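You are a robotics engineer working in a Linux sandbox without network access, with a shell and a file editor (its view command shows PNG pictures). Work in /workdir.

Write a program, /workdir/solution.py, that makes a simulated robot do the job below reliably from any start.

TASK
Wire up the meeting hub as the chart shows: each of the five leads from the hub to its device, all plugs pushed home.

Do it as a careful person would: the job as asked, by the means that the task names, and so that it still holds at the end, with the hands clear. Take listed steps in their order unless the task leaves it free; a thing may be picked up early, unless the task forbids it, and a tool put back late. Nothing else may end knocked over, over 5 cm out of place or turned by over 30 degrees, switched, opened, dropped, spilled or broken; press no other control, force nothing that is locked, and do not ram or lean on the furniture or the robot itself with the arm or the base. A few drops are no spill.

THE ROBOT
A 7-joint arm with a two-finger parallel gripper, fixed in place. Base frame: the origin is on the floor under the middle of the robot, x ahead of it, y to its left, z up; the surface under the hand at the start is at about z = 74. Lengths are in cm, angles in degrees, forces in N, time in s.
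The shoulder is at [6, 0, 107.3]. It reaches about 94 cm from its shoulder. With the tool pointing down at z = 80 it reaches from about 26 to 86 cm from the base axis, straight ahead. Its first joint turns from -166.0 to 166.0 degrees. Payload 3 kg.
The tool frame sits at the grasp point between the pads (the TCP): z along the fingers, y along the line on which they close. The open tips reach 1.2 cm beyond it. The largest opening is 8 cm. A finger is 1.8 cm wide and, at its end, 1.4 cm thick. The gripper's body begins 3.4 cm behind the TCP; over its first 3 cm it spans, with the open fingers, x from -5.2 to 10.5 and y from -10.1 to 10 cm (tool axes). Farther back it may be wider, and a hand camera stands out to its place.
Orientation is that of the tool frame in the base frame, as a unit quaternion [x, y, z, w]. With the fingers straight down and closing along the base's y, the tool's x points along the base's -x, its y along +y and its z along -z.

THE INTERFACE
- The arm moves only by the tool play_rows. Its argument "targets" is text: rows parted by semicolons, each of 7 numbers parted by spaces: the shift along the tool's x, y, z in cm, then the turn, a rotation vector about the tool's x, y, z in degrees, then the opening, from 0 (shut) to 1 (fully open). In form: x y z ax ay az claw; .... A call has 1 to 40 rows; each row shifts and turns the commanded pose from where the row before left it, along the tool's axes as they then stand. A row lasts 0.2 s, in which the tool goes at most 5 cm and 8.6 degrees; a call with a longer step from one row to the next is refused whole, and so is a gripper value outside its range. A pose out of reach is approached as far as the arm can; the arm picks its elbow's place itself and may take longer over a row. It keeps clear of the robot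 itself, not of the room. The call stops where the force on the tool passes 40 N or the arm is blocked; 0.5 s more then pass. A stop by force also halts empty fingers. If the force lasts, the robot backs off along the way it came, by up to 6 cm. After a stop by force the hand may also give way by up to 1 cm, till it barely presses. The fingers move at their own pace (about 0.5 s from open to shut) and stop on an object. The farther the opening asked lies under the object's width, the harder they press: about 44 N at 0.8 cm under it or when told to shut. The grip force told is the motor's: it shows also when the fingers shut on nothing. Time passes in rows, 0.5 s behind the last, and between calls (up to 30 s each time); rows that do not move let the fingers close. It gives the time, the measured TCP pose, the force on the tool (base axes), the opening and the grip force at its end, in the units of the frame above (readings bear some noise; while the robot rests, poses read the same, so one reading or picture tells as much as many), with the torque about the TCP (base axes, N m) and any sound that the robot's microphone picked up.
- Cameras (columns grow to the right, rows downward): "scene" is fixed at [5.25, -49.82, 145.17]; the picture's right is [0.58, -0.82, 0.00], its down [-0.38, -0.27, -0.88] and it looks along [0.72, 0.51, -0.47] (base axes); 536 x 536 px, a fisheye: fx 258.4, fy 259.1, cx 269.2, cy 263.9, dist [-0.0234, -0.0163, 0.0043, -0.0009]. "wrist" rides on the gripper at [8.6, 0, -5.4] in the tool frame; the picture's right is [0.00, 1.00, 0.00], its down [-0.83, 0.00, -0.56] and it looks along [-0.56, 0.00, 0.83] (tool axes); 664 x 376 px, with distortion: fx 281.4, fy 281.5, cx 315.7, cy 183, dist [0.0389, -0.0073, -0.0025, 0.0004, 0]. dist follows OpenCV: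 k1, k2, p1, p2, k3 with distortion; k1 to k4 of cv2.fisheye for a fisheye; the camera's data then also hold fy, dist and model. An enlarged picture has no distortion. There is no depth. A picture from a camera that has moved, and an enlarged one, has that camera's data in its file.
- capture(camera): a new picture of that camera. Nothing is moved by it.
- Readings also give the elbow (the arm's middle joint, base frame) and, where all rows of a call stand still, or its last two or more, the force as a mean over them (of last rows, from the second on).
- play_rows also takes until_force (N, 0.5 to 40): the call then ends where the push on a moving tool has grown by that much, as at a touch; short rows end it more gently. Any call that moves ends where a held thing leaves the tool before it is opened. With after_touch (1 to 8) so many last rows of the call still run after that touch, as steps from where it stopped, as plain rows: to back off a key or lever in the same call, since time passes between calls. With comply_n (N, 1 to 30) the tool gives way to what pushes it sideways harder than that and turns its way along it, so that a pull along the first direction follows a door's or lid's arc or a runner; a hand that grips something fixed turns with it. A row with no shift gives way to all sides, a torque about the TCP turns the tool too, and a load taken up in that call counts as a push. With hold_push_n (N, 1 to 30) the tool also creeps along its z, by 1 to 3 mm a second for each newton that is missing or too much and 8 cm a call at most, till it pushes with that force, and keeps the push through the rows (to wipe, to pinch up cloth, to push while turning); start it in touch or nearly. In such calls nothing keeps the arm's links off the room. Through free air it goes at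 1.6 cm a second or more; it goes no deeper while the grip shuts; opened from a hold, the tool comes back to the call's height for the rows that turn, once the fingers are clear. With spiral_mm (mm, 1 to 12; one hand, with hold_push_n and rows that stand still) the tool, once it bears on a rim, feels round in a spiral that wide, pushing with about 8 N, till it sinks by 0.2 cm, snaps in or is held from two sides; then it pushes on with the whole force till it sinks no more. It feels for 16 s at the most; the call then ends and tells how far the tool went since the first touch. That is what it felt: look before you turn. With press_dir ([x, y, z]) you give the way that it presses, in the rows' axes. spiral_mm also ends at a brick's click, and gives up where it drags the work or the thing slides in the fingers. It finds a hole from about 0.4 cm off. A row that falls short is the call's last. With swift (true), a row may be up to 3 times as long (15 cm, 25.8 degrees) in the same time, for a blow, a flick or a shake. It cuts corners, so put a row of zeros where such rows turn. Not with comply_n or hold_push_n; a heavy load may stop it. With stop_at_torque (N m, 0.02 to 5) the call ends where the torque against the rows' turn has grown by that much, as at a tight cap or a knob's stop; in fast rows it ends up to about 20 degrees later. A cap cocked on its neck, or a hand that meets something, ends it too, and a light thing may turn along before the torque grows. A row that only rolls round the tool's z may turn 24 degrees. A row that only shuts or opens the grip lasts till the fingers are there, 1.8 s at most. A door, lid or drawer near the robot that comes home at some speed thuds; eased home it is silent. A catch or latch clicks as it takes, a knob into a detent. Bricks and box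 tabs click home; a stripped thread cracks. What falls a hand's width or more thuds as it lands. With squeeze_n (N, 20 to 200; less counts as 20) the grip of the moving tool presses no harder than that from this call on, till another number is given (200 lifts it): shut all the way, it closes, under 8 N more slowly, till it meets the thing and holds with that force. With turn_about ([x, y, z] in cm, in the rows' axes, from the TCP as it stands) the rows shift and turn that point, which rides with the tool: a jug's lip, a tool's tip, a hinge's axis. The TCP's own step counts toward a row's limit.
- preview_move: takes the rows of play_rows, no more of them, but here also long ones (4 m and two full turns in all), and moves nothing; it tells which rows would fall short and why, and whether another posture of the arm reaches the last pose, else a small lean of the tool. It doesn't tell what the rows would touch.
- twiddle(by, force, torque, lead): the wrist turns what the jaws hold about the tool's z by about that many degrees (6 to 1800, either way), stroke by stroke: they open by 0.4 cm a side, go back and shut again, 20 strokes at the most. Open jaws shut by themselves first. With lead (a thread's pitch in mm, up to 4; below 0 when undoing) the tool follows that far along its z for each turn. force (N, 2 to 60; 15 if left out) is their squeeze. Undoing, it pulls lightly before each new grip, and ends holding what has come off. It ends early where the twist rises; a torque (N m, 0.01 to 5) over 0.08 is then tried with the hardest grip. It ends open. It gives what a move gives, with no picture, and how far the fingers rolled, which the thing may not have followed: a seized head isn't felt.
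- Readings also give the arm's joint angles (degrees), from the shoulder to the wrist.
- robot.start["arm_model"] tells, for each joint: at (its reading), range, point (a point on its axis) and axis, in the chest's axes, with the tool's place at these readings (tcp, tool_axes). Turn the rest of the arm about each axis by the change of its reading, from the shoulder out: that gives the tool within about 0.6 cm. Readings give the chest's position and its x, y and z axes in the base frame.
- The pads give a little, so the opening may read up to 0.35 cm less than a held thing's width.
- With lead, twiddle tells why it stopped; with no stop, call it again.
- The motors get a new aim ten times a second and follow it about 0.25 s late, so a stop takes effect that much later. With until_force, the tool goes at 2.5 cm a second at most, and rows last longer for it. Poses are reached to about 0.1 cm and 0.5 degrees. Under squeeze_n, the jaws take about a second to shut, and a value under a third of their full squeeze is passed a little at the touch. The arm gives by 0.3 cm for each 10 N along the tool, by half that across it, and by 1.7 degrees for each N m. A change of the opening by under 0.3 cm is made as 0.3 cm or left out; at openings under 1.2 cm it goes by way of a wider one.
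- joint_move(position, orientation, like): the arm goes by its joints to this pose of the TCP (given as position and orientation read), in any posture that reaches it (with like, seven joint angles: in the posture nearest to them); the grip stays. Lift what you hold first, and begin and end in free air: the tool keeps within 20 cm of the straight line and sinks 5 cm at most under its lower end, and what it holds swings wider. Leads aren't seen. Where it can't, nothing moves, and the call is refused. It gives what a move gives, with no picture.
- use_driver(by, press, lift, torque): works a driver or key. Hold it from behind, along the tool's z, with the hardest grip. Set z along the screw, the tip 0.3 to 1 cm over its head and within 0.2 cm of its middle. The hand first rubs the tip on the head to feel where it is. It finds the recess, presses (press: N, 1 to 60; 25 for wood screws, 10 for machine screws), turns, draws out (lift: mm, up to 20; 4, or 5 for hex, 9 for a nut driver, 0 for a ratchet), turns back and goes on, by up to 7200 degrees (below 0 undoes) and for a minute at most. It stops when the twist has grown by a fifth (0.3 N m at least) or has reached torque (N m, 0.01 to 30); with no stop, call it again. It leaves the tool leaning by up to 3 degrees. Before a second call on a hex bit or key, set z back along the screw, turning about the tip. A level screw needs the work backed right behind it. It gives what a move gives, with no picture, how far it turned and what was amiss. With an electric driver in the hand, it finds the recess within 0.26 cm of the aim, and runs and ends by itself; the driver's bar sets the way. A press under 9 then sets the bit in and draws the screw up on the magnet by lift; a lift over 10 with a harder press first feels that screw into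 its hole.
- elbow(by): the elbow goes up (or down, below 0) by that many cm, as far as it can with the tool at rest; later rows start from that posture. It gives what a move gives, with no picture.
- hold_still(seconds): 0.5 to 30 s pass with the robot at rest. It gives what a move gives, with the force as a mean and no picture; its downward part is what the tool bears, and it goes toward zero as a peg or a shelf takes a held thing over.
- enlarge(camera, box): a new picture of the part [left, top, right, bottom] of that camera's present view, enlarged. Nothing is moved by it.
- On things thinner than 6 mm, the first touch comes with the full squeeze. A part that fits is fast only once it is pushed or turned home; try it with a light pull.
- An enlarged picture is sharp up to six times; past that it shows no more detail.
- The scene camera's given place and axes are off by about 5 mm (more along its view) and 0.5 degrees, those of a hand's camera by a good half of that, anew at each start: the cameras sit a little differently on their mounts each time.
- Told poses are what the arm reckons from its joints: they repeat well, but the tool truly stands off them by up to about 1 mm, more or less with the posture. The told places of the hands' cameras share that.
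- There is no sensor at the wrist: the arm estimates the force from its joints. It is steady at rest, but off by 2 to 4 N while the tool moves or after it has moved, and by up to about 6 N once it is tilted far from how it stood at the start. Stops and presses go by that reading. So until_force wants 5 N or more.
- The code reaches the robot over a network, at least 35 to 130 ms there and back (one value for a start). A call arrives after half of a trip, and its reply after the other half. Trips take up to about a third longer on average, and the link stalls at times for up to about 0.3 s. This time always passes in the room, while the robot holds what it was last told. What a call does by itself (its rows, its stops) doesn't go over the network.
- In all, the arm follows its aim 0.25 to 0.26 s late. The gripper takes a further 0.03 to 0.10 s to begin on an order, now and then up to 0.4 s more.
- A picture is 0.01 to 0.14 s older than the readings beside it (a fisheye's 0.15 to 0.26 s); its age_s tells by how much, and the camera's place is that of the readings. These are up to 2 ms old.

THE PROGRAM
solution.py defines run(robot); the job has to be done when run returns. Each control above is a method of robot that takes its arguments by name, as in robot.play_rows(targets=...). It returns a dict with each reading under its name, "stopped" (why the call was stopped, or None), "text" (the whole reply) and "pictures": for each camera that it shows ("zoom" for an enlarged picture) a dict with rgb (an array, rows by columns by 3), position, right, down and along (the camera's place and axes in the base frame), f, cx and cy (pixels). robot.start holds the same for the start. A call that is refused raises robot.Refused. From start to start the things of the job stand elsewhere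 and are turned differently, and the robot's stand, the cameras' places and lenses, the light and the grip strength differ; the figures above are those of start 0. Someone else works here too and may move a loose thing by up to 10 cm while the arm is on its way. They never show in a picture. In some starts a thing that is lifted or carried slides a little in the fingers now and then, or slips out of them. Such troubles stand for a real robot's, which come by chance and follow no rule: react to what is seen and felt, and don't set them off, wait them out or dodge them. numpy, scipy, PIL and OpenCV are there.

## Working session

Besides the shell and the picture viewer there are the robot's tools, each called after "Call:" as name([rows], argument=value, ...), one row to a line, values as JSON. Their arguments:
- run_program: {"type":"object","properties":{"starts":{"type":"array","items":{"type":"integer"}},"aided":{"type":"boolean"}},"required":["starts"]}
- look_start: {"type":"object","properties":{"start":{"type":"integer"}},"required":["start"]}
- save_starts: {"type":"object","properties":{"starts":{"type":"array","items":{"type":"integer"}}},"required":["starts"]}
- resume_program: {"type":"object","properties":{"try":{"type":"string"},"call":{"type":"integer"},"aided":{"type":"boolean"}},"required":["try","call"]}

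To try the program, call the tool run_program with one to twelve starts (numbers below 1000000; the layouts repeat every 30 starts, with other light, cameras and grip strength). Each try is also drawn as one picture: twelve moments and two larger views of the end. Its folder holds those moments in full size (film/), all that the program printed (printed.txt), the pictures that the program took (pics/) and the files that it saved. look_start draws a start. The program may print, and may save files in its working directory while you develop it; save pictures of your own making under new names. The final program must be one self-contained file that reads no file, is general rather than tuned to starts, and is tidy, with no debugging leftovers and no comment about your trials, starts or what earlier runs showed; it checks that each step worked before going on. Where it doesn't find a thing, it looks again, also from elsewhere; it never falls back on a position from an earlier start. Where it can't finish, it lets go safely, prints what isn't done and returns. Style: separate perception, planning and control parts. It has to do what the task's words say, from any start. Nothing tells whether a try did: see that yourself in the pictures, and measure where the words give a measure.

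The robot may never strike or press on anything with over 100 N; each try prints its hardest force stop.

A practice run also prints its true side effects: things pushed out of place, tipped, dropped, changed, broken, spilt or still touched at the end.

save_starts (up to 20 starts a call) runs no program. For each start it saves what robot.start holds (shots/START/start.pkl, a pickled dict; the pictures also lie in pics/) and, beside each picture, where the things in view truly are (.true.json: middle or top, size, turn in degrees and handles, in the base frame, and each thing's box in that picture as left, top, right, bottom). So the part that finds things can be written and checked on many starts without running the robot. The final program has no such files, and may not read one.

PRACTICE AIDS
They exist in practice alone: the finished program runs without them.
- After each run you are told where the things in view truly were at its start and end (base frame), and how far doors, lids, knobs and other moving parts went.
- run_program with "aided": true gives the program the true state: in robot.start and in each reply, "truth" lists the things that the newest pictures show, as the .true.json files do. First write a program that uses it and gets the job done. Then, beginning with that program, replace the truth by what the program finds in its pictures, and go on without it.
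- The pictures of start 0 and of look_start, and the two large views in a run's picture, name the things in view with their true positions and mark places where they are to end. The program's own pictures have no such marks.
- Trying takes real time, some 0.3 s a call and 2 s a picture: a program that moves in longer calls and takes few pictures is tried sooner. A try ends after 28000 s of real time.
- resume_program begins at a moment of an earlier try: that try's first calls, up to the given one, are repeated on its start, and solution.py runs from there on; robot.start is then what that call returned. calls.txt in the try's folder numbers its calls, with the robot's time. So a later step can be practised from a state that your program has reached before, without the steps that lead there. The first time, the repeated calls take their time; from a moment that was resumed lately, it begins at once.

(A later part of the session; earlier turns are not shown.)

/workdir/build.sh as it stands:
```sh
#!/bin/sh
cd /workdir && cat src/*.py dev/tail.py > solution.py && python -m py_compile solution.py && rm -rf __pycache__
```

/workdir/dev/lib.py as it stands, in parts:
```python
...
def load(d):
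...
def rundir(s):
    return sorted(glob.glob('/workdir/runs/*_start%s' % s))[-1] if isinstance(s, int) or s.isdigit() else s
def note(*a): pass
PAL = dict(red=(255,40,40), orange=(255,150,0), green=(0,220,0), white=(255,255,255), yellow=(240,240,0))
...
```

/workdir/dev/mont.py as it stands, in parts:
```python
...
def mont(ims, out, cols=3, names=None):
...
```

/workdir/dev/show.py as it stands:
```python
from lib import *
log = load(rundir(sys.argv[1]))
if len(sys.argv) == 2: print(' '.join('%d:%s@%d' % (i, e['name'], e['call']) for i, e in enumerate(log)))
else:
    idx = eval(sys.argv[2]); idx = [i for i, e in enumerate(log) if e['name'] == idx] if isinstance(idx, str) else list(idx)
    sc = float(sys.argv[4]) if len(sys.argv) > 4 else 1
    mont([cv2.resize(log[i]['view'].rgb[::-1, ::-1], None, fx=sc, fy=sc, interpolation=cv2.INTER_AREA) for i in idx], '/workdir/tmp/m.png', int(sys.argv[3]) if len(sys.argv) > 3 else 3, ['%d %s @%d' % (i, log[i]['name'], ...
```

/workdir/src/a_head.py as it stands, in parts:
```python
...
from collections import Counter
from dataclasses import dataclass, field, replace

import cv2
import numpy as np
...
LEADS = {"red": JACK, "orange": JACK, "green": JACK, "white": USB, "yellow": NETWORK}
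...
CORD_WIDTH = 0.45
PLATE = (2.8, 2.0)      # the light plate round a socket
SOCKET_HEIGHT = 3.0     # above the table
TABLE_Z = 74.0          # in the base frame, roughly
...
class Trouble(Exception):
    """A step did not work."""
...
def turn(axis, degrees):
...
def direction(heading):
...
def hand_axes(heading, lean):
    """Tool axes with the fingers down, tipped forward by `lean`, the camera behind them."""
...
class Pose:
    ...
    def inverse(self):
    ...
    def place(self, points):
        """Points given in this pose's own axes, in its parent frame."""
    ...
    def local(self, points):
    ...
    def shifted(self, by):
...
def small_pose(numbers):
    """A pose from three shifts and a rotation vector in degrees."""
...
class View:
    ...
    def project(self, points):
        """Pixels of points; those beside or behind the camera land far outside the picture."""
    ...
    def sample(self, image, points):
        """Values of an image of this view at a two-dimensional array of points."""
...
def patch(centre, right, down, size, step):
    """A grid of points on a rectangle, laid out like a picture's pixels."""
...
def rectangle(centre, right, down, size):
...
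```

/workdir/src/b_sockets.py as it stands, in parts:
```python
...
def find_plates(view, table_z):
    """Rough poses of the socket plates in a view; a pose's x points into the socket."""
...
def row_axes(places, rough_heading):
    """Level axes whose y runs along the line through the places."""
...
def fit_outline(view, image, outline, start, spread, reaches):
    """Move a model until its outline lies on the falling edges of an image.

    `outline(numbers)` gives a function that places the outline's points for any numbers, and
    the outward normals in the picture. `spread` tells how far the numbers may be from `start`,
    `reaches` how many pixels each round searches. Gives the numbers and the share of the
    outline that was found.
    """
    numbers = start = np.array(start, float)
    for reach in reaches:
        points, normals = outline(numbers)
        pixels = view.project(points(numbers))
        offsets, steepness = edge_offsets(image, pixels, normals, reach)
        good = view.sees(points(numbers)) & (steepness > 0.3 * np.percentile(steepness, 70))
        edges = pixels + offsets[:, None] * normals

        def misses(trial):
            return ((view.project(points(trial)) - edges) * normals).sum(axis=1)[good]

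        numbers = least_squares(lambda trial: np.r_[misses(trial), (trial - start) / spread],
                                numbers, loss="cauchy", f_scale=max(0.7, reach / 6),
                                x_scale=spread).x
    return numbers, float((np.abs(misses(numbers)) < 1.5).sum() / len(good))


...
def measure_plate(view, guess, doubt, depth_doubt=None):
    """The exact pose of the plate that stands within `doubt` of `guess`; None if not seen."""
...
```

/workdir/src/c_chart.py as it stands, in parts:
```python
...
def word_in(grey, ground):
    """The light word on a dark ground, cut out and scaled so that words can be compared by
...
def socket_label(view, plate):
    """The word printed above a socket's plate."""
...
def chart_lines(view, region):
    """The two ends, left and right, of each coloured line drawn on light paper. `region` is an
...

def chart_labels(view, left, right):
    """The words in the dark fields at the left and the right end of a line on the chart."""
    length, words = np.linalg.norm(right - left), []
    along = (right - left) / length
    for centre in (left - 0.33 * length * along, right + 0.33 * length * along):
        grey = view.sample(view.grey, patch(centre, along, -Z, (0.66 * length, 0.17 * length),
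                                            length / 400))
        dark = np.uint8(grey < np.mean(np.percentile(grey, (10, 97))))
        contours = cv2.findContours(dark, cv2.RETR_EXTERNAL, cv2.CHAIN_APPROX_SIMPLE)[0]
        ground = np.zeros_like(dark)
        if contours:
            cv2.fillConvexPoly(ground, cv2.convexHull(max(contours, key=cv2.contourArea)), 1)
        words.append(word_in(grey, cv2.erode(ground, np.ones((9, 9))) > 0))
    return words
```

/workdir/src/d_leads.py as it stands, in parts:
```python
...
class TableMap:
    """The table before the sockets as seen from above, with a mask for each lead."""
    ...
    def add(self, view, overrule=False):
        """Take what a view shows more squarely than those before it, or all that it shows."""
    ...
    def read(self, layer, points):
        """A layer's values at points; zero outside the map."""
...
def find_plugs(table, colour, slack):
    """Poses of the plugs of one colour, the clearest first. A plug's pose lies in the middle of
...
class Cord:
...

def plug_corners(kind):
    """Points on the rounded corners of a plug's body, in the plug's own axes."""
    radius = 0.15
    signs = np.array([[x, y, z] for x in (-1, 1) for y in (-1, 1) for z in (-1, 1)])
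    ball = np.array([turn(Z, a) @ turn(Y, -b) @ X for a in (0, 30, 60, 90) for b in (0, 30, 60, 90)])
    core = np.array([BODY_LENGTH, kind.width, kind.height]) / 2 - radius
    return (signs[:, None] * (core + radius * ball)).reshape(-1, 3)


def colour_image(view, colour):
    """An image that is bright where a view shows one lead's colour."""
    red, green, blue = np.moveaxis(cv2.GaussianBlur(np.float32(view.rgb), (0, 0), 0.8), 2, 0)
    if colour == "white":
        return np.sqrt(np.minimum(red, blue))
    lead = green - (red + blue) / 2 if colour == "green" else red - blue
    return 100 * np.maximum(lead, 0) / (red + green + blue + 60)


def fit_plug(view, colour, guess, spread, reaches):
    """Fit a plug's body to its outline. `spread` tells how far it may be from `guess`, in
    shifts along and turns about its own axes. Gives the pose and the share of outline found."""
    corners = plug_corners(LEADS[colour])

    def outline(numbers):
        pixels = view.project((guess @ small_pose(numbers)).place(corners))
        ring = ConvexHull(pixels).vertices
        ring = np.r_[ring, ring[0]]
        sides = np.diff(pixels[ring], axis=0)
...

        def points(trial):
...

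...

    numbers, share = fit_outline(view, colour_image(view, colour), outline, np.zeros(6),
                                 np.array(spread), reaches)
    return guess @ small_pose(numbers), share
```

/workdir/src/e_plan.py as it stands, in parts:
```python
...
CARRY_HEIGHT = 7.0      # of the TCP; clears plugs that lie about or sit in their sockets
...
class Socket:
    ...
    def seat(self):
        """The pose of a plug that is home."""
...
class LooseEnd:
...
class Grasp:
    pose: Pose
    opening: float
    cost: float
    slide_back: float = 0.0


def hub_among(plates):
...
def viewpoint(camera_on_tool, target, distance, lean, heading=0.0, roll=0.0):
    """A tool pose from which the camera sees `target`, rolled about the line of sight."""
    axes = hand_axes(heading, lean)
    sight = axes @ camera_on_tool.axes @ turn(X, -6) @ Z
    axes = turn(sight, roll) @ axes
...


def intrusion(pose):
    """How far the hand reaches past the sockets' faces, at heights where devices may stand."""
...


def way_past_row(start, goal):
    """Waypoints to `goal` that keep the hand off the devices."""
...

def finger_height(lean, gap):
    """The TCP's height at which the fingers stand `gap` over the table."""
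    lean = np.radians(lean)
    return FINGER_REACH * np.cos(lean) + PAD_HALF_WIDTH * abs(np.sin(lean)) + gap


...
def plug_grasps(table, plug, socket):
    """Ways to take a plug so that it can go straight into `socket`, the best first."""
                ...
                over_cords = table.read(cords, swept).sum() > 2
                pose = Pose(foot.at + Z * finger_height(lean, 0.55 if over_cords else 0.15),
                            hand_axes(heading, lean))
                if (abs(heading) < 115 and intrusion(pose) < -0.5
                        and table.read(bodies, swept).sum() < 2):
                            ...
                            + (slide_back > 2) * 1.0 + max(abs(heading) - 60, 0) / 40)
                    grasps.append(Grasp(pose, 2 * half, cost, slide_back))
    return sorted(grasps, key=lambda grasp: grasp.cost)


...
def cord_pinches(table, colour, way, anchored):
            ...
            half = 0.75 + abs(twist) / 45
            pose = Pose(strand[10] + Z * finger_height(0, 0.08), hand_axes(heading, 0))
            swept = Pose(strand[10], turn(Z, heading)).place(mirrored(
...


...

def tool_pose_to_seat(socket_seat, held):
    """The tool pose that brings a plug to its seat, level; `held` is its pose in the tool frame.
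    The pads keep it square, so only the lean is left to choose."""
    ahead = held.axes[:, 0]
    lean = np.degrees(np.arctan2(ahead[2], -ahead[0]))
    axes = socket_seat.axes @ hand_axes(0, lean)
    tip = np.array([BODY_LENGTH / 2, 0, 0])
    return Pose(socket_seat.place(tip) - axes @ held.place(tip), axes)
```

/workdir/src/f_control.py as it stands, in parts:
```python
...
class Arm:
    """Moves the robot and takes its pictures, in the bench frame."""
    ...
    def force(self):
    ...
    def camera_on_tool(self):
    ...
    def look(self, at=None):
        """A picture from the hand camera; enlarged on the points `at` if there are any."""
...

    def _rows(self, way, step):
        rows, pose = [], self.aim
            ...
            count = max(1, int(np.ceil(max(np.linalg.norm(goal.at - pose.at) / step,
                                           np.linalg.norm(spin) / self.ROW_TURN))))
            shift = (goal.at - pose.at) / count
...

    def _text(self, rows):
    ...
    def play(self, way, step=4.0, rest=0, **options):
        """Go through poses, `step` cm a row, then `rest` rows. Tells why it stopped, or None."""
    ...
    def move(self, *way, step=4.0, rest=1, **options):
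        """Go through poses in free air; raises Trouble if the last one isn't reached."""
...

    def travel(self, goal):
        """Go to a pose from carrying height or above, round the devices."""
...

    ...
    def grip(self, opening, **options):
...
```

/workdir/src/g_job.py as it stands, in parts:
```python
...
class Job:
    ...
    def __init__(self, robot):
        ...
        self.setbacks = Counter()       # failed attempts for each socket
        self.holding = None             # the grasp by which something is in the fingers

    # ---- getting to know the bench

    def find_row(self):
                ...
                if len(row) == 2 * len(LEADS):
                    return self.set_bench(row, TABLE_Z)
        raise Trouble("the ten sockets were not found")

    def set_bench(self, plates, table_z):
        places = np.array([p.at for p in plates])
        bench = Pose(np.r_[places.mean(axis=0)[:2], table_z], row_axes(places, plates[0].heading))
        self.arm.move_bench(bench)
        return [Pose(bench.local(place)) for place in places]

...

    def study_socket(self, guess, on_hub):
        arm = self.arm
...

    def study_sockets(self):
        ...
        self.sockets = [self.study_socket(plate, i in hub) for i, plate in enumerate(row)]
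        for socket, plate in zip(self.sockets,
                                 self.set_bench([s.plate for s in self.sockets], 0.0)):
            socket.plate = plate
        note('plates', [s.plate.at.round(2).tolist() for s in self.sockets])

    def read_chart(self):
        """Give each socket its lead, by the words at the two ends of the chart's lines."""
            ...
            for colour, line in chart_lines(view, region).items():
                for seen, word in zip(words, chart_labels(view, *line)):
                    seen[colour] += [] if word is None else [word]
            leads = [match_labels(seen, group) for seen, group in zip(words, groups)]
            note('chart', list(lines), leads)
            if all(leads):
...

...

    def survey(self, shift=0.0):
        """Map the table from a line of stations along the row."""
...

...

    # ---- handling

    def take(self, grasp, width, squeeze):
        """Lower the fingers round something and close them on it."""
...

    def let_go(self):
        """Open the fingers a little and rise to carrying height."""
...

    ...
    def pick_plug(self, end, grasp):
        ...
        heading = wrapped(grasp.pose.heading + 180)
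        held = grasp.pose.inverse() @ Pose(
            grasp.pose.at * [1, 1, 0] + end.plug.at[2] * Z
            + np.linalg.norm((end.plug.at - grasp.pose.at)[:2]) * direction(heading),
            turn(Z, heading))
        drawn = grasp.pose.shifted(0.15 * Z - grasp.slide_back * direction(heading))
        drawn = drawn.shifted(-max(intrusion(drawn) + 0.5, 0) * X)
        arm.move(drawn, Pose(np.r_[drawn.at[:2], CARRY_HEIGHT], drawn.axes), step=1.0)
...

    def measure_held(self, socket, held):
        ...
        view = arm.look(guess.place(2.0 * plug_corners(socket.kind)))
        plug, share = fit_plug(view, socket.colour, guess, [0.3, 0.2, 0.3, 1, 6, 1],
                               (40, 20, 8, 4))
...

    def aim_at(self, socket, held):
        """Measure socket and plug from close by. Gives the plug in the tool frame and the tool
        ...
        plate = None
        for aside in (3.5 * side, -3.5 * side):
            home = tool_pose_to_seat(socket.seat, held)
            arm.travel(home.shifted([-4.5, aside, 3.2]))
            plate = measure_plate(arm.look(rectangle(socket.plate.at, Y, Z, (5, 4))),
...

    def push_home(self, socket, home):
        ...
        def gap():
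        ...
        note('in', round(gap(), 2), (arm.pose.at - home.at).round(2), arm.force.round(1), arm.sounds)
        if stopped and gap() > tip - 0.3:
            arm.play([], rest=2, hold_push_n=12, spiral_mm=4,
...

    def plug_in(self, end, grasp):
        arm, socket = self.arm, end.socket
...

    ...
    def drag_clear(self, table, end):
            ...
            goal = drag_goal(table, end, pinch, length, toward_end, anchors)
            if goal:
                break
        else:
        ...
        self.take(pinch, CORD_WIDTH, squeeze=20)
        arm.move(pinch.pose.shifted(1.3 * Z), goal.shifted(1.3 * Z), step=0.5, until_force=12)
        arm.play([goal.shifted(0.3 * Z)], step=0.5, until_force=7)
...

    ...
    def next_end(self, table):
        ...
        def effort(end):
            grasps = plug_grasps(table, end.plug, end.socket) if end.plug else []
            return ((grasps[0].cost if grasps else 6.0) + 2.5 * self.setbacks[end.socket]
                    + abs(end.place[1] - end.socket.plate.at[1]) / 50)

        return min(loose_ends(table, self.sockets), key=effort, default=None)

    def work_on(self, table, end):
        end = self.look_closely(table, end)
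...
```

View /workdir/tmp/m.png

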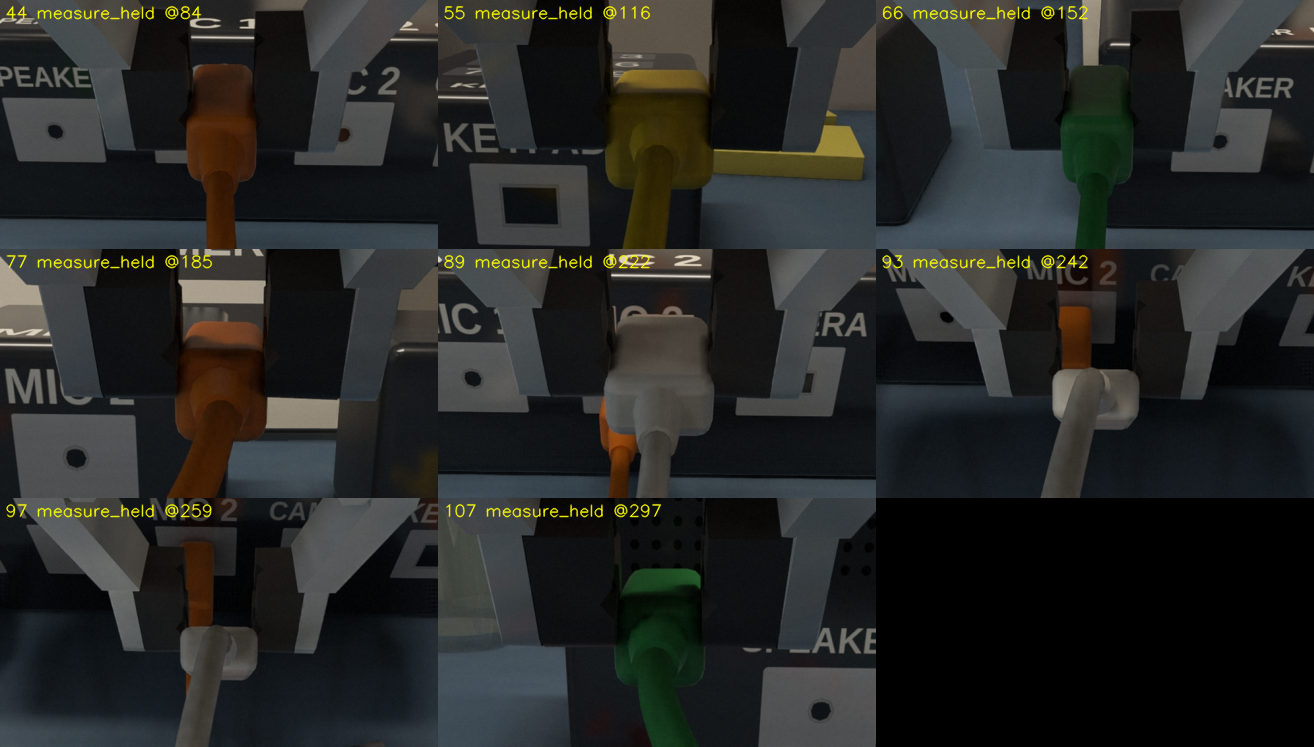

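```bash
cd /workdir && sed -i 's/^def plug_corners(kind):/def plug_corners(kind, radius=0.25):/; /^    radius = 0.15$/d' src/d_leads.py && cd dev && cat > t6.py <<'E'
from lib import *
np.set_printoptions(precision=2,suppress=True,linewidth=150)
log=load(rundir(132)); ims=[]
for i,c,lean,b in ((44,'orange',15,2.1),(55,'yellow',28,2.75),(89,'white',15,2.1),(107,'green',28,2.75)):
    e=log[i]; v=e['view']; k=LEADS[c]
    held=Pose(np.array([0,0,finger_height(lean,0.45)]),hand_axes(0,lean)).inverse()@Pose(np.array([b-1.5,0,k.height/2]))
    g=e['tool']@held
    for r in (0.15,0.2,0.25,0.3):
        plug_corners.__defaults__=(r,)
        p,sh=fit_plug(v,c,g,[.3,.2,.3,1,3,1],(30,15,8,4))
        print(c,r,round(sh,2),g.local(p.at),Rotation.from_matrix(g.axes.T@p.axes).as_rotvec(degrees=True))
        if r==0.25: best=p
    plug_corners.__defaults__=(.25,)
    px=v.project(best.place(plug_corners(k))); hull=px[ConvexHull(px).vertices]
    im=np.uint8(255*(v.rgb/255.)**0.6); ci=colour_image(v,c); ci=np.dstack([np.uint8(np.clip(ci/ci.max(),0,1)*255)]*3)
    x0=int(px[:,0].mean())-110; y0=max(int(px[:,1].mean())-120,0)
    for a in (im,ci):
        a=cv2.resize(a[y0:y0+240,x0:x0+220],None,fx=1.5,fy=1.5)
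        for q in np.vstack([np.linspace(a_,b_,max(2,int(np.linalg.norm(a_-b_)/6))) for a_,b_ in zip(hull,np.roll(hull,1,0))]): cv2.circle(a,np.int32((q-[x0,y0]+.5)*1.5),0,(0,255,255),1)
        ims.append(a[::-1,::-1])
mont(ims[::2]+ims[1::2],'/workdir/tmp/m.png',4)
E
python t6.py
```

```text
orange 0.15 0.58 [ 0.41 -0.03 -0.1 ] [-0.06  0.72  0.05]
orange 0.2 0.66 [ 0.26 -0.03 -0.04] [-0.36  0.35 -0.04]
orange 0.25 0.67 [ 0.18 -0.03 -0.02] [-0.46 -0.35  0.05]
orange 0.3 0.62 [ 0.1  -0.03 -0.01] [-0.11 -2.1   0.14]
yellow 0.15 0.58 [ 0.78 -0.03 -0.19] [-0.23 -1.62 -1.29]
yellow 0.2 0.64 [ 0.35 -0.04 -0.11] [-0.1  -0.55 -0.24]
yellow 0.25 0.69 [ 0.14 -0.05 -0.07] [-0.03 -0.28 -0.26]
yellow 0.3 0.56 [ 0.03 -0.04 -0.05] [-0.19 -0.49 -0.03]
white 0.15 0.49 [-0.01 -0.03 -0.  ] [0.36 0.11 0.32]
white 0.2 0.58 [-0.05 -0.03  0.02] [ 0.34 -0.49  0.25]
white 0.25 0.59 [-0.13 -0.04  0.05] [ 0.21 -1.    0.14]
white 0.3 0.59 [-0.23 -0.04  0.09] [ 0.17 -1.48  0.11]
green 0.15 0.59 [ 0.92 -0.06 -0.16] [-1.33 -1.24 -1.74]
green 0.2 0.72 [ 0.62 -0.06 -0.11] [-1.02 -0.69 -1.14]
green 0.25 0.68 [ 0.46 -0.06 -0.09] [-0.99 -0.97 -0.89]
green 0.3 0.54 [ 0.42 -0.05 -0.08] [-0.9  -1.49 -0.43]
```

View /workdir/tmp/m.png

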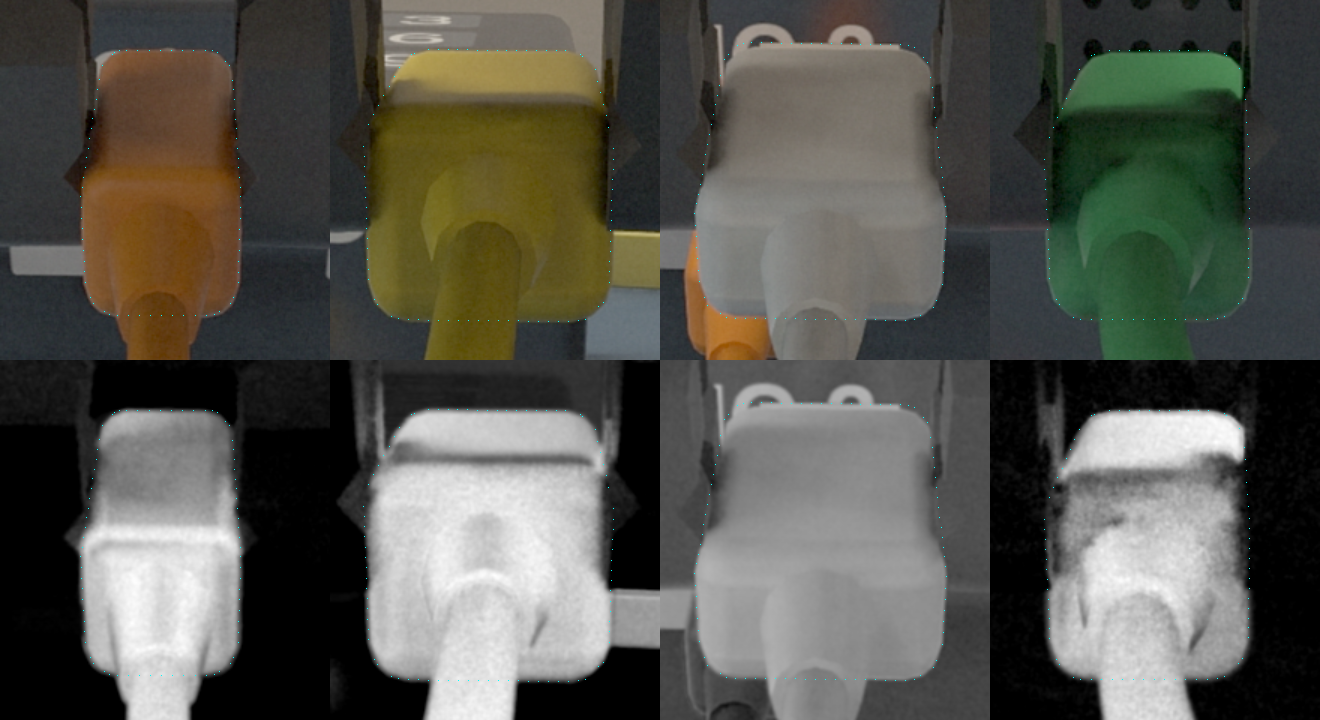

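```bash
cd /workdir/dev && python show.py 132 "[21,22,24,26,28,34]" 3 0.66
```

```text
(no output)
```

View /workdir/tmp/m.png

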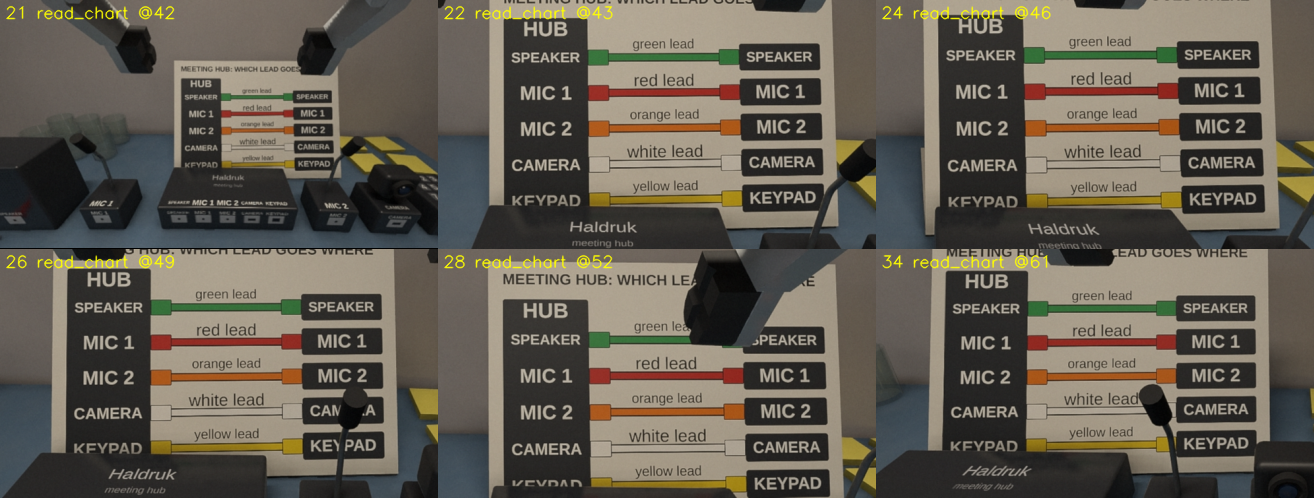

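```bash
cd /workdir/dev && cat > t7.py <<'E'
from lib import *
import lib
np.set_printoptions(precision=2,suppress=True,linewidth=150)
log=load(rundir(sys.argv[1])); ims=[]
L=[]
for e in [e for e in log if e['name']=='study_socket'][2:5]:
    v=e['view']; p=measure_plate(v,find_plates(v,0)[int(np.argmin([np.linalg.norm(v.project(q.at)-[332,150]) for q in find_plates(v,0)]))],1.0); L.append(socket_label(v,p))
L=np.array(L)
w0=word_in
def wi(g,gr):
    ims.append(np.dstack([np.uint8(np.clip(g*1.5,0,255))]*2+[np.uint8(np.clip(g*1.5+40*gr,0,255))])); return w0(g,gr)
lib.word_in=wi
for e in [e for e in log if e['name']=='read_chart'][1:6:2]:
    v=e['view']; region=patch(np.array([14,v.camera.at[1],13]),-Y,-Z,(90,32),0.1); lines=chart_lines(v,region)
    for c in ('green','red','orange'):
        if c in lines: print(c,[None if x is None else (L@x).round(2).tolist() for x in chart_labels(v,*lines[c])])
mont(ims,'/workdir/tmp/m.png',6)
E
python t7.py 132 | sed 's/\(\.[0-9][0-9]\)[0-9]*/\1/g'
```

```text
green [[0.97, 0.00, 0.05], [0.74, 0.03, 0.03]]
red [[-0.01, 0.92, 0.81], [-0.01, 0.68, 0.56]]
orange [[0.01, 0.77, 0.87], [-0.00, 0.66, 0.56]]
green [[0.91, 0.02, 0.07], [0.56, 0.05, 0.02]]
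red [[0.00, 0.93, 0.81], [-0.05, 0.5, 0.38]]
orange [[0.00, 0.87, 0.91], [-0.02, 0.47, 0.38]]
green [[0.82, -0.03, 0.01], [0.21, 0.09, 0.03]]
red [[-0.10, 0.5, 0.43], [0.00, 0.92, 0.81]]
orange [[-0.05, 0.55, 0.62], [0.00, 0.87, 0.89]]
```

View /workdir/tmp/m.png

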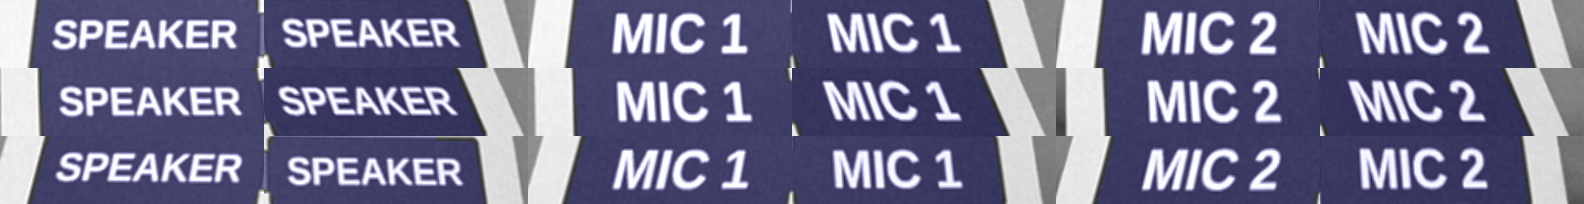

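```bash
cd /workdir && cat > solution.py <<'E'
import time
def run(robot):
    for t in ("-10 0 10 0 0 0 1", "-70 0 10 0 0 0 1", "0 0 0 0 0 170 1", "0 0 0 0 0 -170 1"):
        t0=time.time(); r = robot.preview_move(targets=t); print(round(time.time()-t0,2), {k:v for k,v in r.items() if k!='pictures'})
    r = robot.capture(camera='wrist'); print([k for k in r])
    m = robot.start['arm_model']; print(m['point'][:2], m['at'])
E
```

```text
(no output)
```

Call:
run_program(starts=[132])

```text
start 132: the program ran to its end; ended at 0 s after 5 calls; force stops 0; side effects: none; picture: runs/010_start132/film.png
truly, at the start (base frame, cm): green lead middle [16.0, 56.6, 74.3]; green plug middle [29.2, 64.2, 74.6], turned -81.0 degrees; green plug middle [30.8, 53.3, 74.6], turned -81.0 degrees; red lead middle [5.4, 71.6, 74.3]; red plug middle [16.6, 81.8, 74.6], turned -69.0 degrees; red plug middle [20.6, 71.5, 74.6], turned -69.0 degrees; orange lead middle [38.4, 34.8, 74.3]; orange plug middle [43.4, 49.0, 74.6], turned -44.0 degrees; orange plug middle [51.8, 41.9, 74.6], turned -41.0 degrees; white lead middle [31.3, 42.1, 74.3]; white plug middle [40.3, 54.6, 74.5], turned -55.0 degrees; white plug middle [45.6, 44.4, 74.5], turned -54.0 degrees; yellow lead middle [51.9, 21.6, 74.3]; yellow plug middle [65.1, 28.9, 74.6], turned -82.0 degrees; yellow plug middle [66.6, 18.0, 74.6], turned -82.0 degrees
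truly, at the end (base frame, cm): green lead middle [16.0, 56.6, 74.3]; green plug middle [29.2, 64.2, 74.6], turned -81.0 degrees; green plug middle [30.8, 53.3, 74.6], turned -81.0 degrees; red lead middle [5.4, 71.6, 74.3]; red plug middle [16.6, 81.8, 74.6], turned -69.0 degrees; red plug middle [20.6, 71.5, 74.6], turned -69.0 degrees; orange lead middle [38.4, 34.8, 74.3]; orange plug middle [43.4, 49.0, 74.6], turned -44.0 degrees; orange plug middle [51.8, 41.9, 74.6], turned -41.0 degrees; white lead middle [31.3, 42.1, 74.3]; white plug middle [40.3, 54.6, 74.5], turned -55.0 degrees; white plug middle [45.6, 44.4, 74.5], turned -54.0 degrees; yellow lead middle [51.9, 21.6, 74.3]; yellow plug middle [65.1, 28.9, 74.6], turned -82.0 degrees; yellow plug middle [66.6, 18.0, 74.6], turned -82.0 degrees
0.09 {'stopped': None, 'text': 'every row is in reach', 'every row is in reach': ''}
0.08 {'stopped': None, 'text': 'every row is in reach', 'every row is in reach': ''}
0.19 {'stopped': None, 'text': "would fall short: row 1 (row 1: the arm would meet the robot's body; short by 0.0 cm and 116.0 degrees; another posture of the arm reaches the last pose)", 'would fall short': "row 1 (row 1: the arm would meet the robot's body; short by 0.0 cm and 116.0 degrees; another posture of the arm reaches the last pose)"}
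0.1 {'stopped': None, 'text': 'every row is in reach', 'every row is in reach': ''}
['stopped', 'text', 'taken', 'pictures']
[[6.0, 0.0, 0.0], [6.0, 0.0, 0.0]] [71.99, -29.38, 18.12, 151.54, 10.48, 57.22, 82.11]
```

```bash
cd /workdir && python - <<'E'
def sub(p, *pairs):
    s=open(p).read()
    for a,b in zip(pairs[::2],pairs[1::2]):
        assert s.count(a)==1,(p,a,s.count(a))
        s=s.replace(a,b)
    open(p,'w').write(s)
open('dev/ed.py','w').write('''def sub(p, *pairs):
    p='/workdir/src/'+p; s=open(p).read()
    for a,b in zip(pairs[::2],pairs[1::2]):
        assert s.count(a)==1,(p,a,s.count(a))
        s=s.replace(a,b)
    open(p,'w').write(s)
def between(p, a, b, new):
    p='/workdir/src/'+p; s=open(p).read()
    i=s.index(a); j=s.index(b,i+1) if b else len(s)
    open(p,'w').write(s[:i]+new+s[j:])
''')
E
cd dev && python - <<'E'
from ed import *
sub('a_head.py',"SOCKET_HEIGHT = 3.0 ","SOCKET_HEIGHT = 3.2 ")
between('c_chart.py','def chart_labels',None,'''def chart_labels(view, left, right):
    """The words in the dark fields at the left and the right end of a line on the chart. Each
    is read at many slants, since the chart may lean."""
    length, words = np.linalg.norm(right - left), ([], [])
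    along = (right - left) / length
    for readings, centre in zip(words, (left - 0.33 * length * along, right + 0.33 * length * along)):
        for slant in np.linspace(-0.6, 0.6, 13):
            grey = view.sample(view.grey, patch(centre, along, slant * along - Z,
                                                (0.66 * length, 0.17 * length), length / 400))
            dark = np.uint8(grey < np.mean(np.percentile(grey, (10, 97))))
            contours = cv2.findContours(dark, cv2.RETR_EXTERNAL, cv2.CHAIN_APPROX_SIMPLE)[0]
            ground = np.zeros_like(dark)
            if contours:
                cv2.fillConvexPoly(ground, cv2.convexHull(max(contours, key=cv2.contourArea)), 1)
            word = word_in(grey, cv2.erode(ground, np.ones((9, 9))) > 0)
            readings += [] if word is None else [word]
    return words
''')
sub('b_sockets.py','''        edges = pixels + offsets[:, None] * normals

        def misses(trial):
            return ((view.project(points(trial)) - edges) * normals).sum(axis=1)[good]

        numbers = least_squares(lambda trial: np.r_[misses(trial), (trial - start) / spread],
                                numbers, loss="cauchy", f_scale=max(0.7, reach / 6),
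                                x_scale=spread).x
''','''        weights = np.minimum(steepness / (np.percentile(steepness, 70) + 1e-6), 1)[good]
        edges = pixels + offsets[:, None] * normals

        def misses(trial):
            return ((view.project(points(trial)) - edges) * normals).sum(axis=1)[good]

        def costs(trial):
            scale = max(0.7, reach / 6)
            robust = scale * np.sqrt(np.log1p((misses(trial) / scale) ** 2))
            return np.r_[weights * robust * np.sign(misses(trial)), (trial - start) / spread]

        numbers = least_squares(costs, numbers, x_scale=spread, max_nfev=15).x
''')
sub('d_leads.py','def plug_corners(kind, radius=0.25):','def plug_corners(kind):',
'''    signs = np.array([[x, y, z] for x in (-1, 1)''','''    radius = 0.24
    signs = np.array([[x, y, z] for x in (-1, 1)''',
'(red + green + blue + 60)','(red + green + blue + 35)',
'def fit_plug(view, colour, guess, spread, reaches):','def fit_plug(view, image, kind, guess, spread):',
'    corners = plug_corners(LEADS[colour])\n','    corners, pixels_per_cm = plug_corners(kind), view.focal[0] / view.camera.local(guess.at)[2]\n',
'''fit_outline(view, colour_image(view, colour), outline, np.zeros(6),
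                                 np.array(spread), reaches)
    return guess @ small_pose(numbers), share
''','''fit_outline(view, image, outline, np.zeros(6), np.array(spread),
                                 np.maximum(np.array([0.18, 0.08, 0.04]) * pixels_per_cm, 3))
    return guess @ small_pose(numbers), share


def find_held_plug(view, colour, guess):
    """The pose of a plug between the fingers, which may have slid from `guess`; None if its
    outline isn't there."""
    image, best = colour_image(view, colour), (0.4, None)
    for slides in (product((0,), (0, -0.25, 0.25), (0,)),
                   product((0, -0.5, 0.5), (0, -0.3, 0.3, -0.6), (0, -10, 10))):
        for ahead, up, pitch in slides:
            plug, share = fit_plug(view, image, LEADS[colour],
                                   guess @ small_pose([ahead, 0, up, 0, pitch, 0]),
                                   [0.04, 0.2, 0.2, 0.7, 1.5, 0.7])
            score = share - 0.1 * abs(guess.local(plug.at)[0]) - 0.04 * abs(pitch) / 10
            best = max(best, (score, plug), key=lambda option: option[0])
        note('fit', round(best[0], 2))
        if best[0] > 0.55:
            break
    return best[1]
''')
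sub('a_head.py','from dataclasses import dataclass, field, replace\n','from dataclasses import dataclass, field, replace\nfrom itertools import product\n')
sub('f_control.py','''    def travel(self, goal):''','''    def can_reach(self, *way):
        rows, _ = self._rows(way, step=400.0, turn_step=180.0)
        return "would fall short" not in self.robot.preview_move(targets=self._text(rows))["text"]

    def travel(self, goal):''',
'def _rows(self, way, step):','def _rows(self, way, step, turn_step=ROW_TURN):','/ self.ROW_TURN))))','/ turn_step))))')
sub('e_plan.py','''    cost: float
    slide_back: float = 0.0
''','''    cost: float
    gap: float = 0.0            # between the fingers and the table; 0 is a light touch
    slide_back: float = 0.0     # how far to draw a plug back before it is lifted
''',
'''                pose = Pose(foot.at + Z * finger_height(lean, 0.55 if over_cords else 0.15),
                            hand_axes(heading, lean))
''','''                gap = CORD_WIDTH if over_cords else 0.0
                pose = Pose(foot.at + Z * (finger_height(lean) + gap), hand_axes(heading, lean))
''','Grasp(pose, 2 * half, cost, slide_back)','Grasp(pose, 2 * half, cost, gap, slide_back)',
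'''def finger_height(lean, gap):
    """The TCP's height at which the fingers stand `gap` over the table."""''','''def finger_height(lean):
    """The TCP's height at which the fingers touch the table."""''',
'abs(np.sin(lean)) + gap','abs(np.sin(lean))','finger_height(0, 0.08)','finger_height(0)',
'''def intrusion(pose):''','''def lookouts(camera_on_tool, target, distance, lean):
    """Tool poses that see `target` from above, the steepest first; the later ones need less
    reach."""
    return [viewpoint(camera_on_tool, target, distance, lean + more, heading)
            for more, heading in ((0, 0), (8, 0), (16, 10), (24, 20), (32, 25))]


def intrusion(pose):''',
'''    sight = axes @ camera_on_tool.axes @ turn(X, -6) @ Z''','''    sight = axes @ camera_on_tool.axes @ turn(X, -6) @ Z''',
'''def tool_pose_to_seat''','''def lean_for(held):
    """The hand's lean at which a plug is level; `held` is its pose in the tool frame."""
    return float(np.degrees(np.arctan2(held.axes[2, 0], -held.axes[0, 0])))


def tool_pose_to_seat''',
'''    """The tool pose that brings a plug to its seat, level; `held` is its pose in the tool frame.
    The pads keep it square, so only the lean is left to choose."""
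    ahead = held.axes[:, 0]
    lean = np.degrees(np.arctan2(ahead[2], -ahead[0]))
    axes = socket_seat.axes @ hand_axes(0, lean)
''','''    """The tool pose that brings a plug to its seat. The pads keep it square, so only the lean
    is left to choose."""
    axes = socket_seat.axes @ hand_axes(0, lean_for(held))
''')
sub('g_job.py','''                    return self.set_bench(row, TABLE_Z)''','''                    return self.set_bench(row)''',
'''    def set_bench(self, plates, table_z):
        places = np.array([p.at for p in plates])
        bench = Pose(np.r_[places.mean(axis=0)[:2], table_z], row_axes(places, plates[0].heading))
''','''    def set_bench(self, plates):
        places = np.array([p.at for p in plates])
        bench = Pose(places.mean(axis=0) - SOCKET_HEIGHT * Z, row_axes(places, plates[0].heading))
''','''        for socket, plate in zip(self.sockets,
                                 self.set_bench([s.plate for s in self.sockets], 0.0)):''','''        for socket, plate in zip(self.sockets, self.set_bench([s.plate for s in self.sockets])):''',
'''        note('plates', [s.plate.at.round(2).tolist() for s in self.sockets])''','''        note('bench', self.arm.bench.at.round(2), round(self.arm.bench.heading, 2), np.ptp([s.plate.at for s in self.sockets], axis=0).round(2))''',
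'''                for seen, word in zip(words, chart_labels(view, *line)):
                    seen[colour] += [] if word is None else [word]''','''                for seen, readings in zip(words, chart_labels(view, *line)):
                    seen[colour] += readings''',
'''            note('chart', list(lines), leads)''','''            note('chart', len(lines), [l and ''.join(c[0] for c in l) for l in leads])''',
'''        self.holding = None             # the grasp by which something is in the fingers
''','''        self.holding = None             # the grasp by which something is in the fingers
        self.table_z = 0.0              # where the fingers last felt the table
''')
between('g_job.py','    def survey(','    # ---- handling','''    def go_to_first(self, poses):
        """Travel to the first of some poses that the arm reaches."""
        for pose in poses:
            if self.arm.can_reach(*way_past_row(self.arm.aim, pose)):
                return self.arm.travel(pose)
        raise Trouble("a place is out of reach")

    def survey(self, shift=0.0):
        """Map the table from a line of stations along the row."""
        arm = self.arm
        left, right = self.sockets[0].plate.at[1], self.sockets[-1].plate.at[1]
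        table = TableMap(right - 22, left + 22)
        stations = np.linspace(right + 3, left + 1, 5) + shift
        arm.opening = Arm.FULL_OPENING
        for y in stations if arm.pose.at[1] < 0 else stations[::-1]:
            self.go_to_first(lookouts(arm.camera_on_tool, np.array([-10, y, 0]), 33, -12))
            table.add(arm.look())
        return table

    def look_closely(self, table, end):
        """Look straight down on an end, and bring the map and the end up to date."""
        arm, middle = self.arm, np.array([min(end.place[0] - 1, -6), end.place[1], 0])
        self.go_to_first(lookouts(arm.camera_on_tool, middle + 11 * X, 37, -16))
        table.add(arm.look(rectangle(middle, X, Y, (15, 26))), overrule=True)
        near = [p for p in find_plugs(table, end.socket.colour, slack=0.25)
                if np.linalg.norm(p.at - end.place) < 3 and p.at[0] < -1.9]
        if near:
            plug = min(near, key=lambda p: np.linalg.norm(p.at - end.place))
            return LooseEnd(end.socket, plug.at, plug)
        return LooseEnd(end.socket, end.place)

''')
between('g_job.py','    def take(','    def let_go','''    def lower_fingers(self, grasp):
        """Bring the open fingers down; unless cords lie under them, till they feel the table."""
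        arm = self.arm
        goal = grasp.pose.shifted(self.table_z * Z)
        arm.move(goal.shifted(1.7 * Z))
        arm.play([goal.shifted(0.4 * Z)], step=0.5, rest=1, until_force=7)
        if arm.pose.at[2] > goal.at[2] + 0.65:
            raise Trouble("the fingers came down on something")
        if grasp.gap:
            arm.play([goal], step=0.25, rest=1, until_force=7)
        elif arm.play([goal.shifted(-0.6 * Z)], step=0.2, until_force=6):
            felt = arm.pose.at[2] - grasp.pose.at[2]
            note('felt', round(felt, 2), arm.force.round(1))
            self.table_z = float(np.clip(felt, -0.3, 0.2))
        arm.aim = Pose(np.r_[goal.at[:2], arm.pose.at[2]], goal.axes)

    def take(self, grasp, width, squeeze):
        """Lower the fingers round something and close them on it."""
        arm = self.arm
        arm.opening = grasp.opening
        arm.travel(Pose(np.r_[grasp.pose.at[:2], CARRY_HEIGHT], grasp.pose.axes))
        arm.look()
        self.lower_fingers(grasp)
        self.holding = grasp
        arm.grip(0, squeeze_n=squeeze)
        note('grip', arm.width, (arm.pose.at - grasp.pose.at).round(2), arm.force.round(1), arm.reading['joint angles'])
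        if not width - 0.33 < arm.width < width + 0.1:
            raise Trouble(f"the fingers closed to {arm.width} cm, not on what was meant")

''')
sub('g_job.py','''        held = grasp.pose.inverse() @ Pose(
            grasp.pose.at * [1, 1, 0] + end.plug.at[2] * Z
            + np.linalg.norm((end.plug.at - grasp.pose.at)[:2]) * direction(heading),
            turn(Z, heading))
        drawn = grasp.pose.shifted(0.15 * Z - grasp.slide_back * direction(heading))
''','''        ahead = (end.plug.at - arm.pose.at) @ end.plug.axes[:, 0]
        held = grasp.pose.inverse() @ Pose(
            grasp.pose.at * [1, 1, 0] + end.plug.at[2] * Z + ahead * direction(heading),
            turn(Z, heading))
        drawn = arm.aim.shifted(0.25 * Z - grasp.slide_back * direction(heading))
''')
between('g_job.py','        plug, share = fit_plug(view, socket.colour','    def aim_at','''        plug = find_held_plug(view, socket.colour, guess)
        if plug is None:
            raise Trouble("the plug is not seen as it should sit in the fingers")
        note('held', guess.local(plug.at).round(2), Rotation.from_matrix(guess.axes.T @ plug.axes).as_rotvec(degrees=True).round(1), arm.width)
        held = arm.camera_on_tool @ view.camera.inverse() @ plug
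        if abs(lean_for(held) - socket.lean) > 13:
            raise Trouble("the plug sits askew in the fingers")
        return held

''')
sub('g_job.py','for aside in (3.5 * side, -3.5 * side):','for aside in (5.8 * side, -5.8 * side):','[-4.5, aside, 3.2]','[-4.5, aside, 3.5]')
between('g_job.py','        if stopped and gap() > tip - 0.3:','    def plug_in','''        if stopped and gap() > tip - 0.25:
            arm.play([], rest=2, hold_push_n=12, spiral_mm=4,
                     press_dir=list(map(float, X @ arm.aim.axes)))
            arm.aim = arm.pose
            note('spiral', round(gap(), 2), (arm.pose.at - home.at).round(2), arm.force.round(1), arm.reading['text'][-300:])
        for _ in range(9):
            push = -arm.force[0]
            if push > 30 or (arm.sounds and push > 12):
                break
            if arm.play([arm.aim.shifted(np.clip((33 - push) / 45, 0.12, 0.45) * X)], step=0.25,
                        rest=1):
                break
            note('push', round(gap(), 2), arm.force.round(1), arm.sounds)
        return any("snap" in sound for sound in arm.sounds)

''')
sub('g_job.py','''        grasps = plug_grasps(table, end.plug, end.socket) if end.plug else []
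        note('end', end.socket, end.place.round(1), end.plug and round(end.plug.heading), grasps and (round(grasps[0].cost, 1), round(grasps[0].opening, 1), grasps[0].pose.at.round(1)))
        try:
            if grasps:
                self.plug_in(end, grasps[0])
''','''        grasps = plug_grasps(table, end.plug, end.socket) if end.plug else []
        grasp = next((g for g in grasps[:6] if self.can_take(g)), None)
        note('END', end.socket, end.place.round(1), end.plug and round(end.plug.heading), len(grasps), grasp and '%.1f open %.1f gap %.1f' % (grasp.cost, grasp.opening, grasp.gap))
        try:
            if grasp:
                self.plug_in(end, grasp)
''','''            if goal:
                break''','''            if goal and self.can_take(pinch):
                break''',
'''    def lower_fingers''','''    def can_take(self, grasp):
        above = Pose(np.r_[grasp.pose.at[:2], CARRY_HEIGHT], grasp.pose.axes)
        return self.arm.can_reach(*way_past_row(self.arm.aim, above), grasp.pose)

    def lower_fingers''',
'''        arm.move(pinch.pose.shifted(1.3 * Z), goal''','''        arm.move(arm.aim.shifted(1.3 * Z), goal''')
E
cd /workdir && ./build.sh && cd dev && cat > t6.py <<'E'
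from lib import *
import time
np.set_printoptions(precision=2,suppress=True,linewidth=150)
log=load(rundir('/workdir/runs/009_start132'))
for i,c,lean,b in ((44,'orange',15,2.1),(55,'yellow',28,2.75),(66,'green',15,2.1),(77,'orange',28,2.75),(89,'white',15,2.1),(107,'green',28,2.75)):
    e=log[i]; v=e['view']; k=LEADS[c]
    held=Pose(np.array([0,0,finger_height(lean)+0.45]),hand_axes(0,lean)).inverse()@Pose(np.array([b-1.5,0,k.height/2]))
    for d in ([0,0,0,0,0,0],[0,0.15,0.35,0,0,0],[0.5,0,0.5,0,8,0]):
        g=e['tool']@held; t0=time.time()
        p=find_held_plug(v,c,g@small_pose(d))
        print(c,p and (g.local(p.at),Rotation.from_matrix(g.axes.T@p.axes).as_rotvec(degrees=True)),round(time.time()-t0,1))
E
sed -i 's/^def note(\*a): pass/def note(*a): print(*a, end=" | ")/' lib.py; python t6.py
```

```text
fit 0.63 | orange (array([ 0.05, -0.03,  0.04]), array([ 0.22,  0.69, -0.27])) 0.1
fit 0.62 | orange (array([ 0.05, -0.03,  0.04]), array([ 0.18,  0.64, -0.25])) 0.1
fit 0.55 | fit 0.71 | orange (array([ 0.39, -0.03, -0.11]), array([ 0.3 , -1.53,  0.22])) 1.8
fit 0.63 | yellow (array([ 0.07, -0.05, -0.06]), array([ 0.07,  0.09, -0.17])) 0.1
fit 0.67 | yellow (array([ 0.07, -0.05, -0.06]), array([ 0.03,  0.1 , -0.2 ])) 0.1
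fit 0.4 | fit 0.55 | yellow (array([ 0.38, -0.04, -0.12]), array([-0.05, -1.16, -0.45])) 1.8
fit 0.67 | green (array([ 0.02, -0.  ,  0.03]), array([-0.26,  0.49,  0.32])) 0.1
fit 0.66 | green (array([ 0.02, -0.  ,  0.02]), array([-0.22,  0.48,  0.36])) 0.1
fit 0.46 | fit 0.59 | green (array([ 0.  , -0.  ,  0.03]), array([-0.3 ,  0.51,  0.36])) 1.8
fit 0.6 | orange (array([ 0.11, -0.02, -0.12]), array([-0.04,  0.35, -0.18])) 0.1
fit 0.4 | fit 0.6 | orange (array([ 0.11, -0.02, -0.12]), array([-0.06,  0.37, -0.21])) 1.7
fit 0.4 | fit 0.59 | orange (array([ 0.38, -0.02, -0.18]), array([-0.33, -0.71,  0.04])) 1.7
fit 0.61 | white (array([-0.08, -0.03,  0.03]), array([ 0.25, -1.08,  0.28])) 0.1
fit 0.52 | fit 0.62 | white (array([-0.08, -0.03,  0.03]), array([ 0.26, -1.08,  0.3 ])) 1.7
fit 0.4 | fit 0.54 | white (array([-0.11, -0.03,  0.04]), array([ 0.19, -0.83,  0.18])) 1.7
fit 0.54 | fit 0.62 | green (array([ 0.49, -0.06, -0.09]), array([-0.54, -0.95, -0.89])) 1.7
fit 0.46 | fit 0.63 | green (array([ 0.5 , -0.06, -0.09]), array([-0.58, -0.98, -0.73])) 1.8
fit 0.44 | fit 0.61 | green (array([ 0.45, -0.06, -0.08]), array([-0.45, -0.82, -0.86])) 1.8
```

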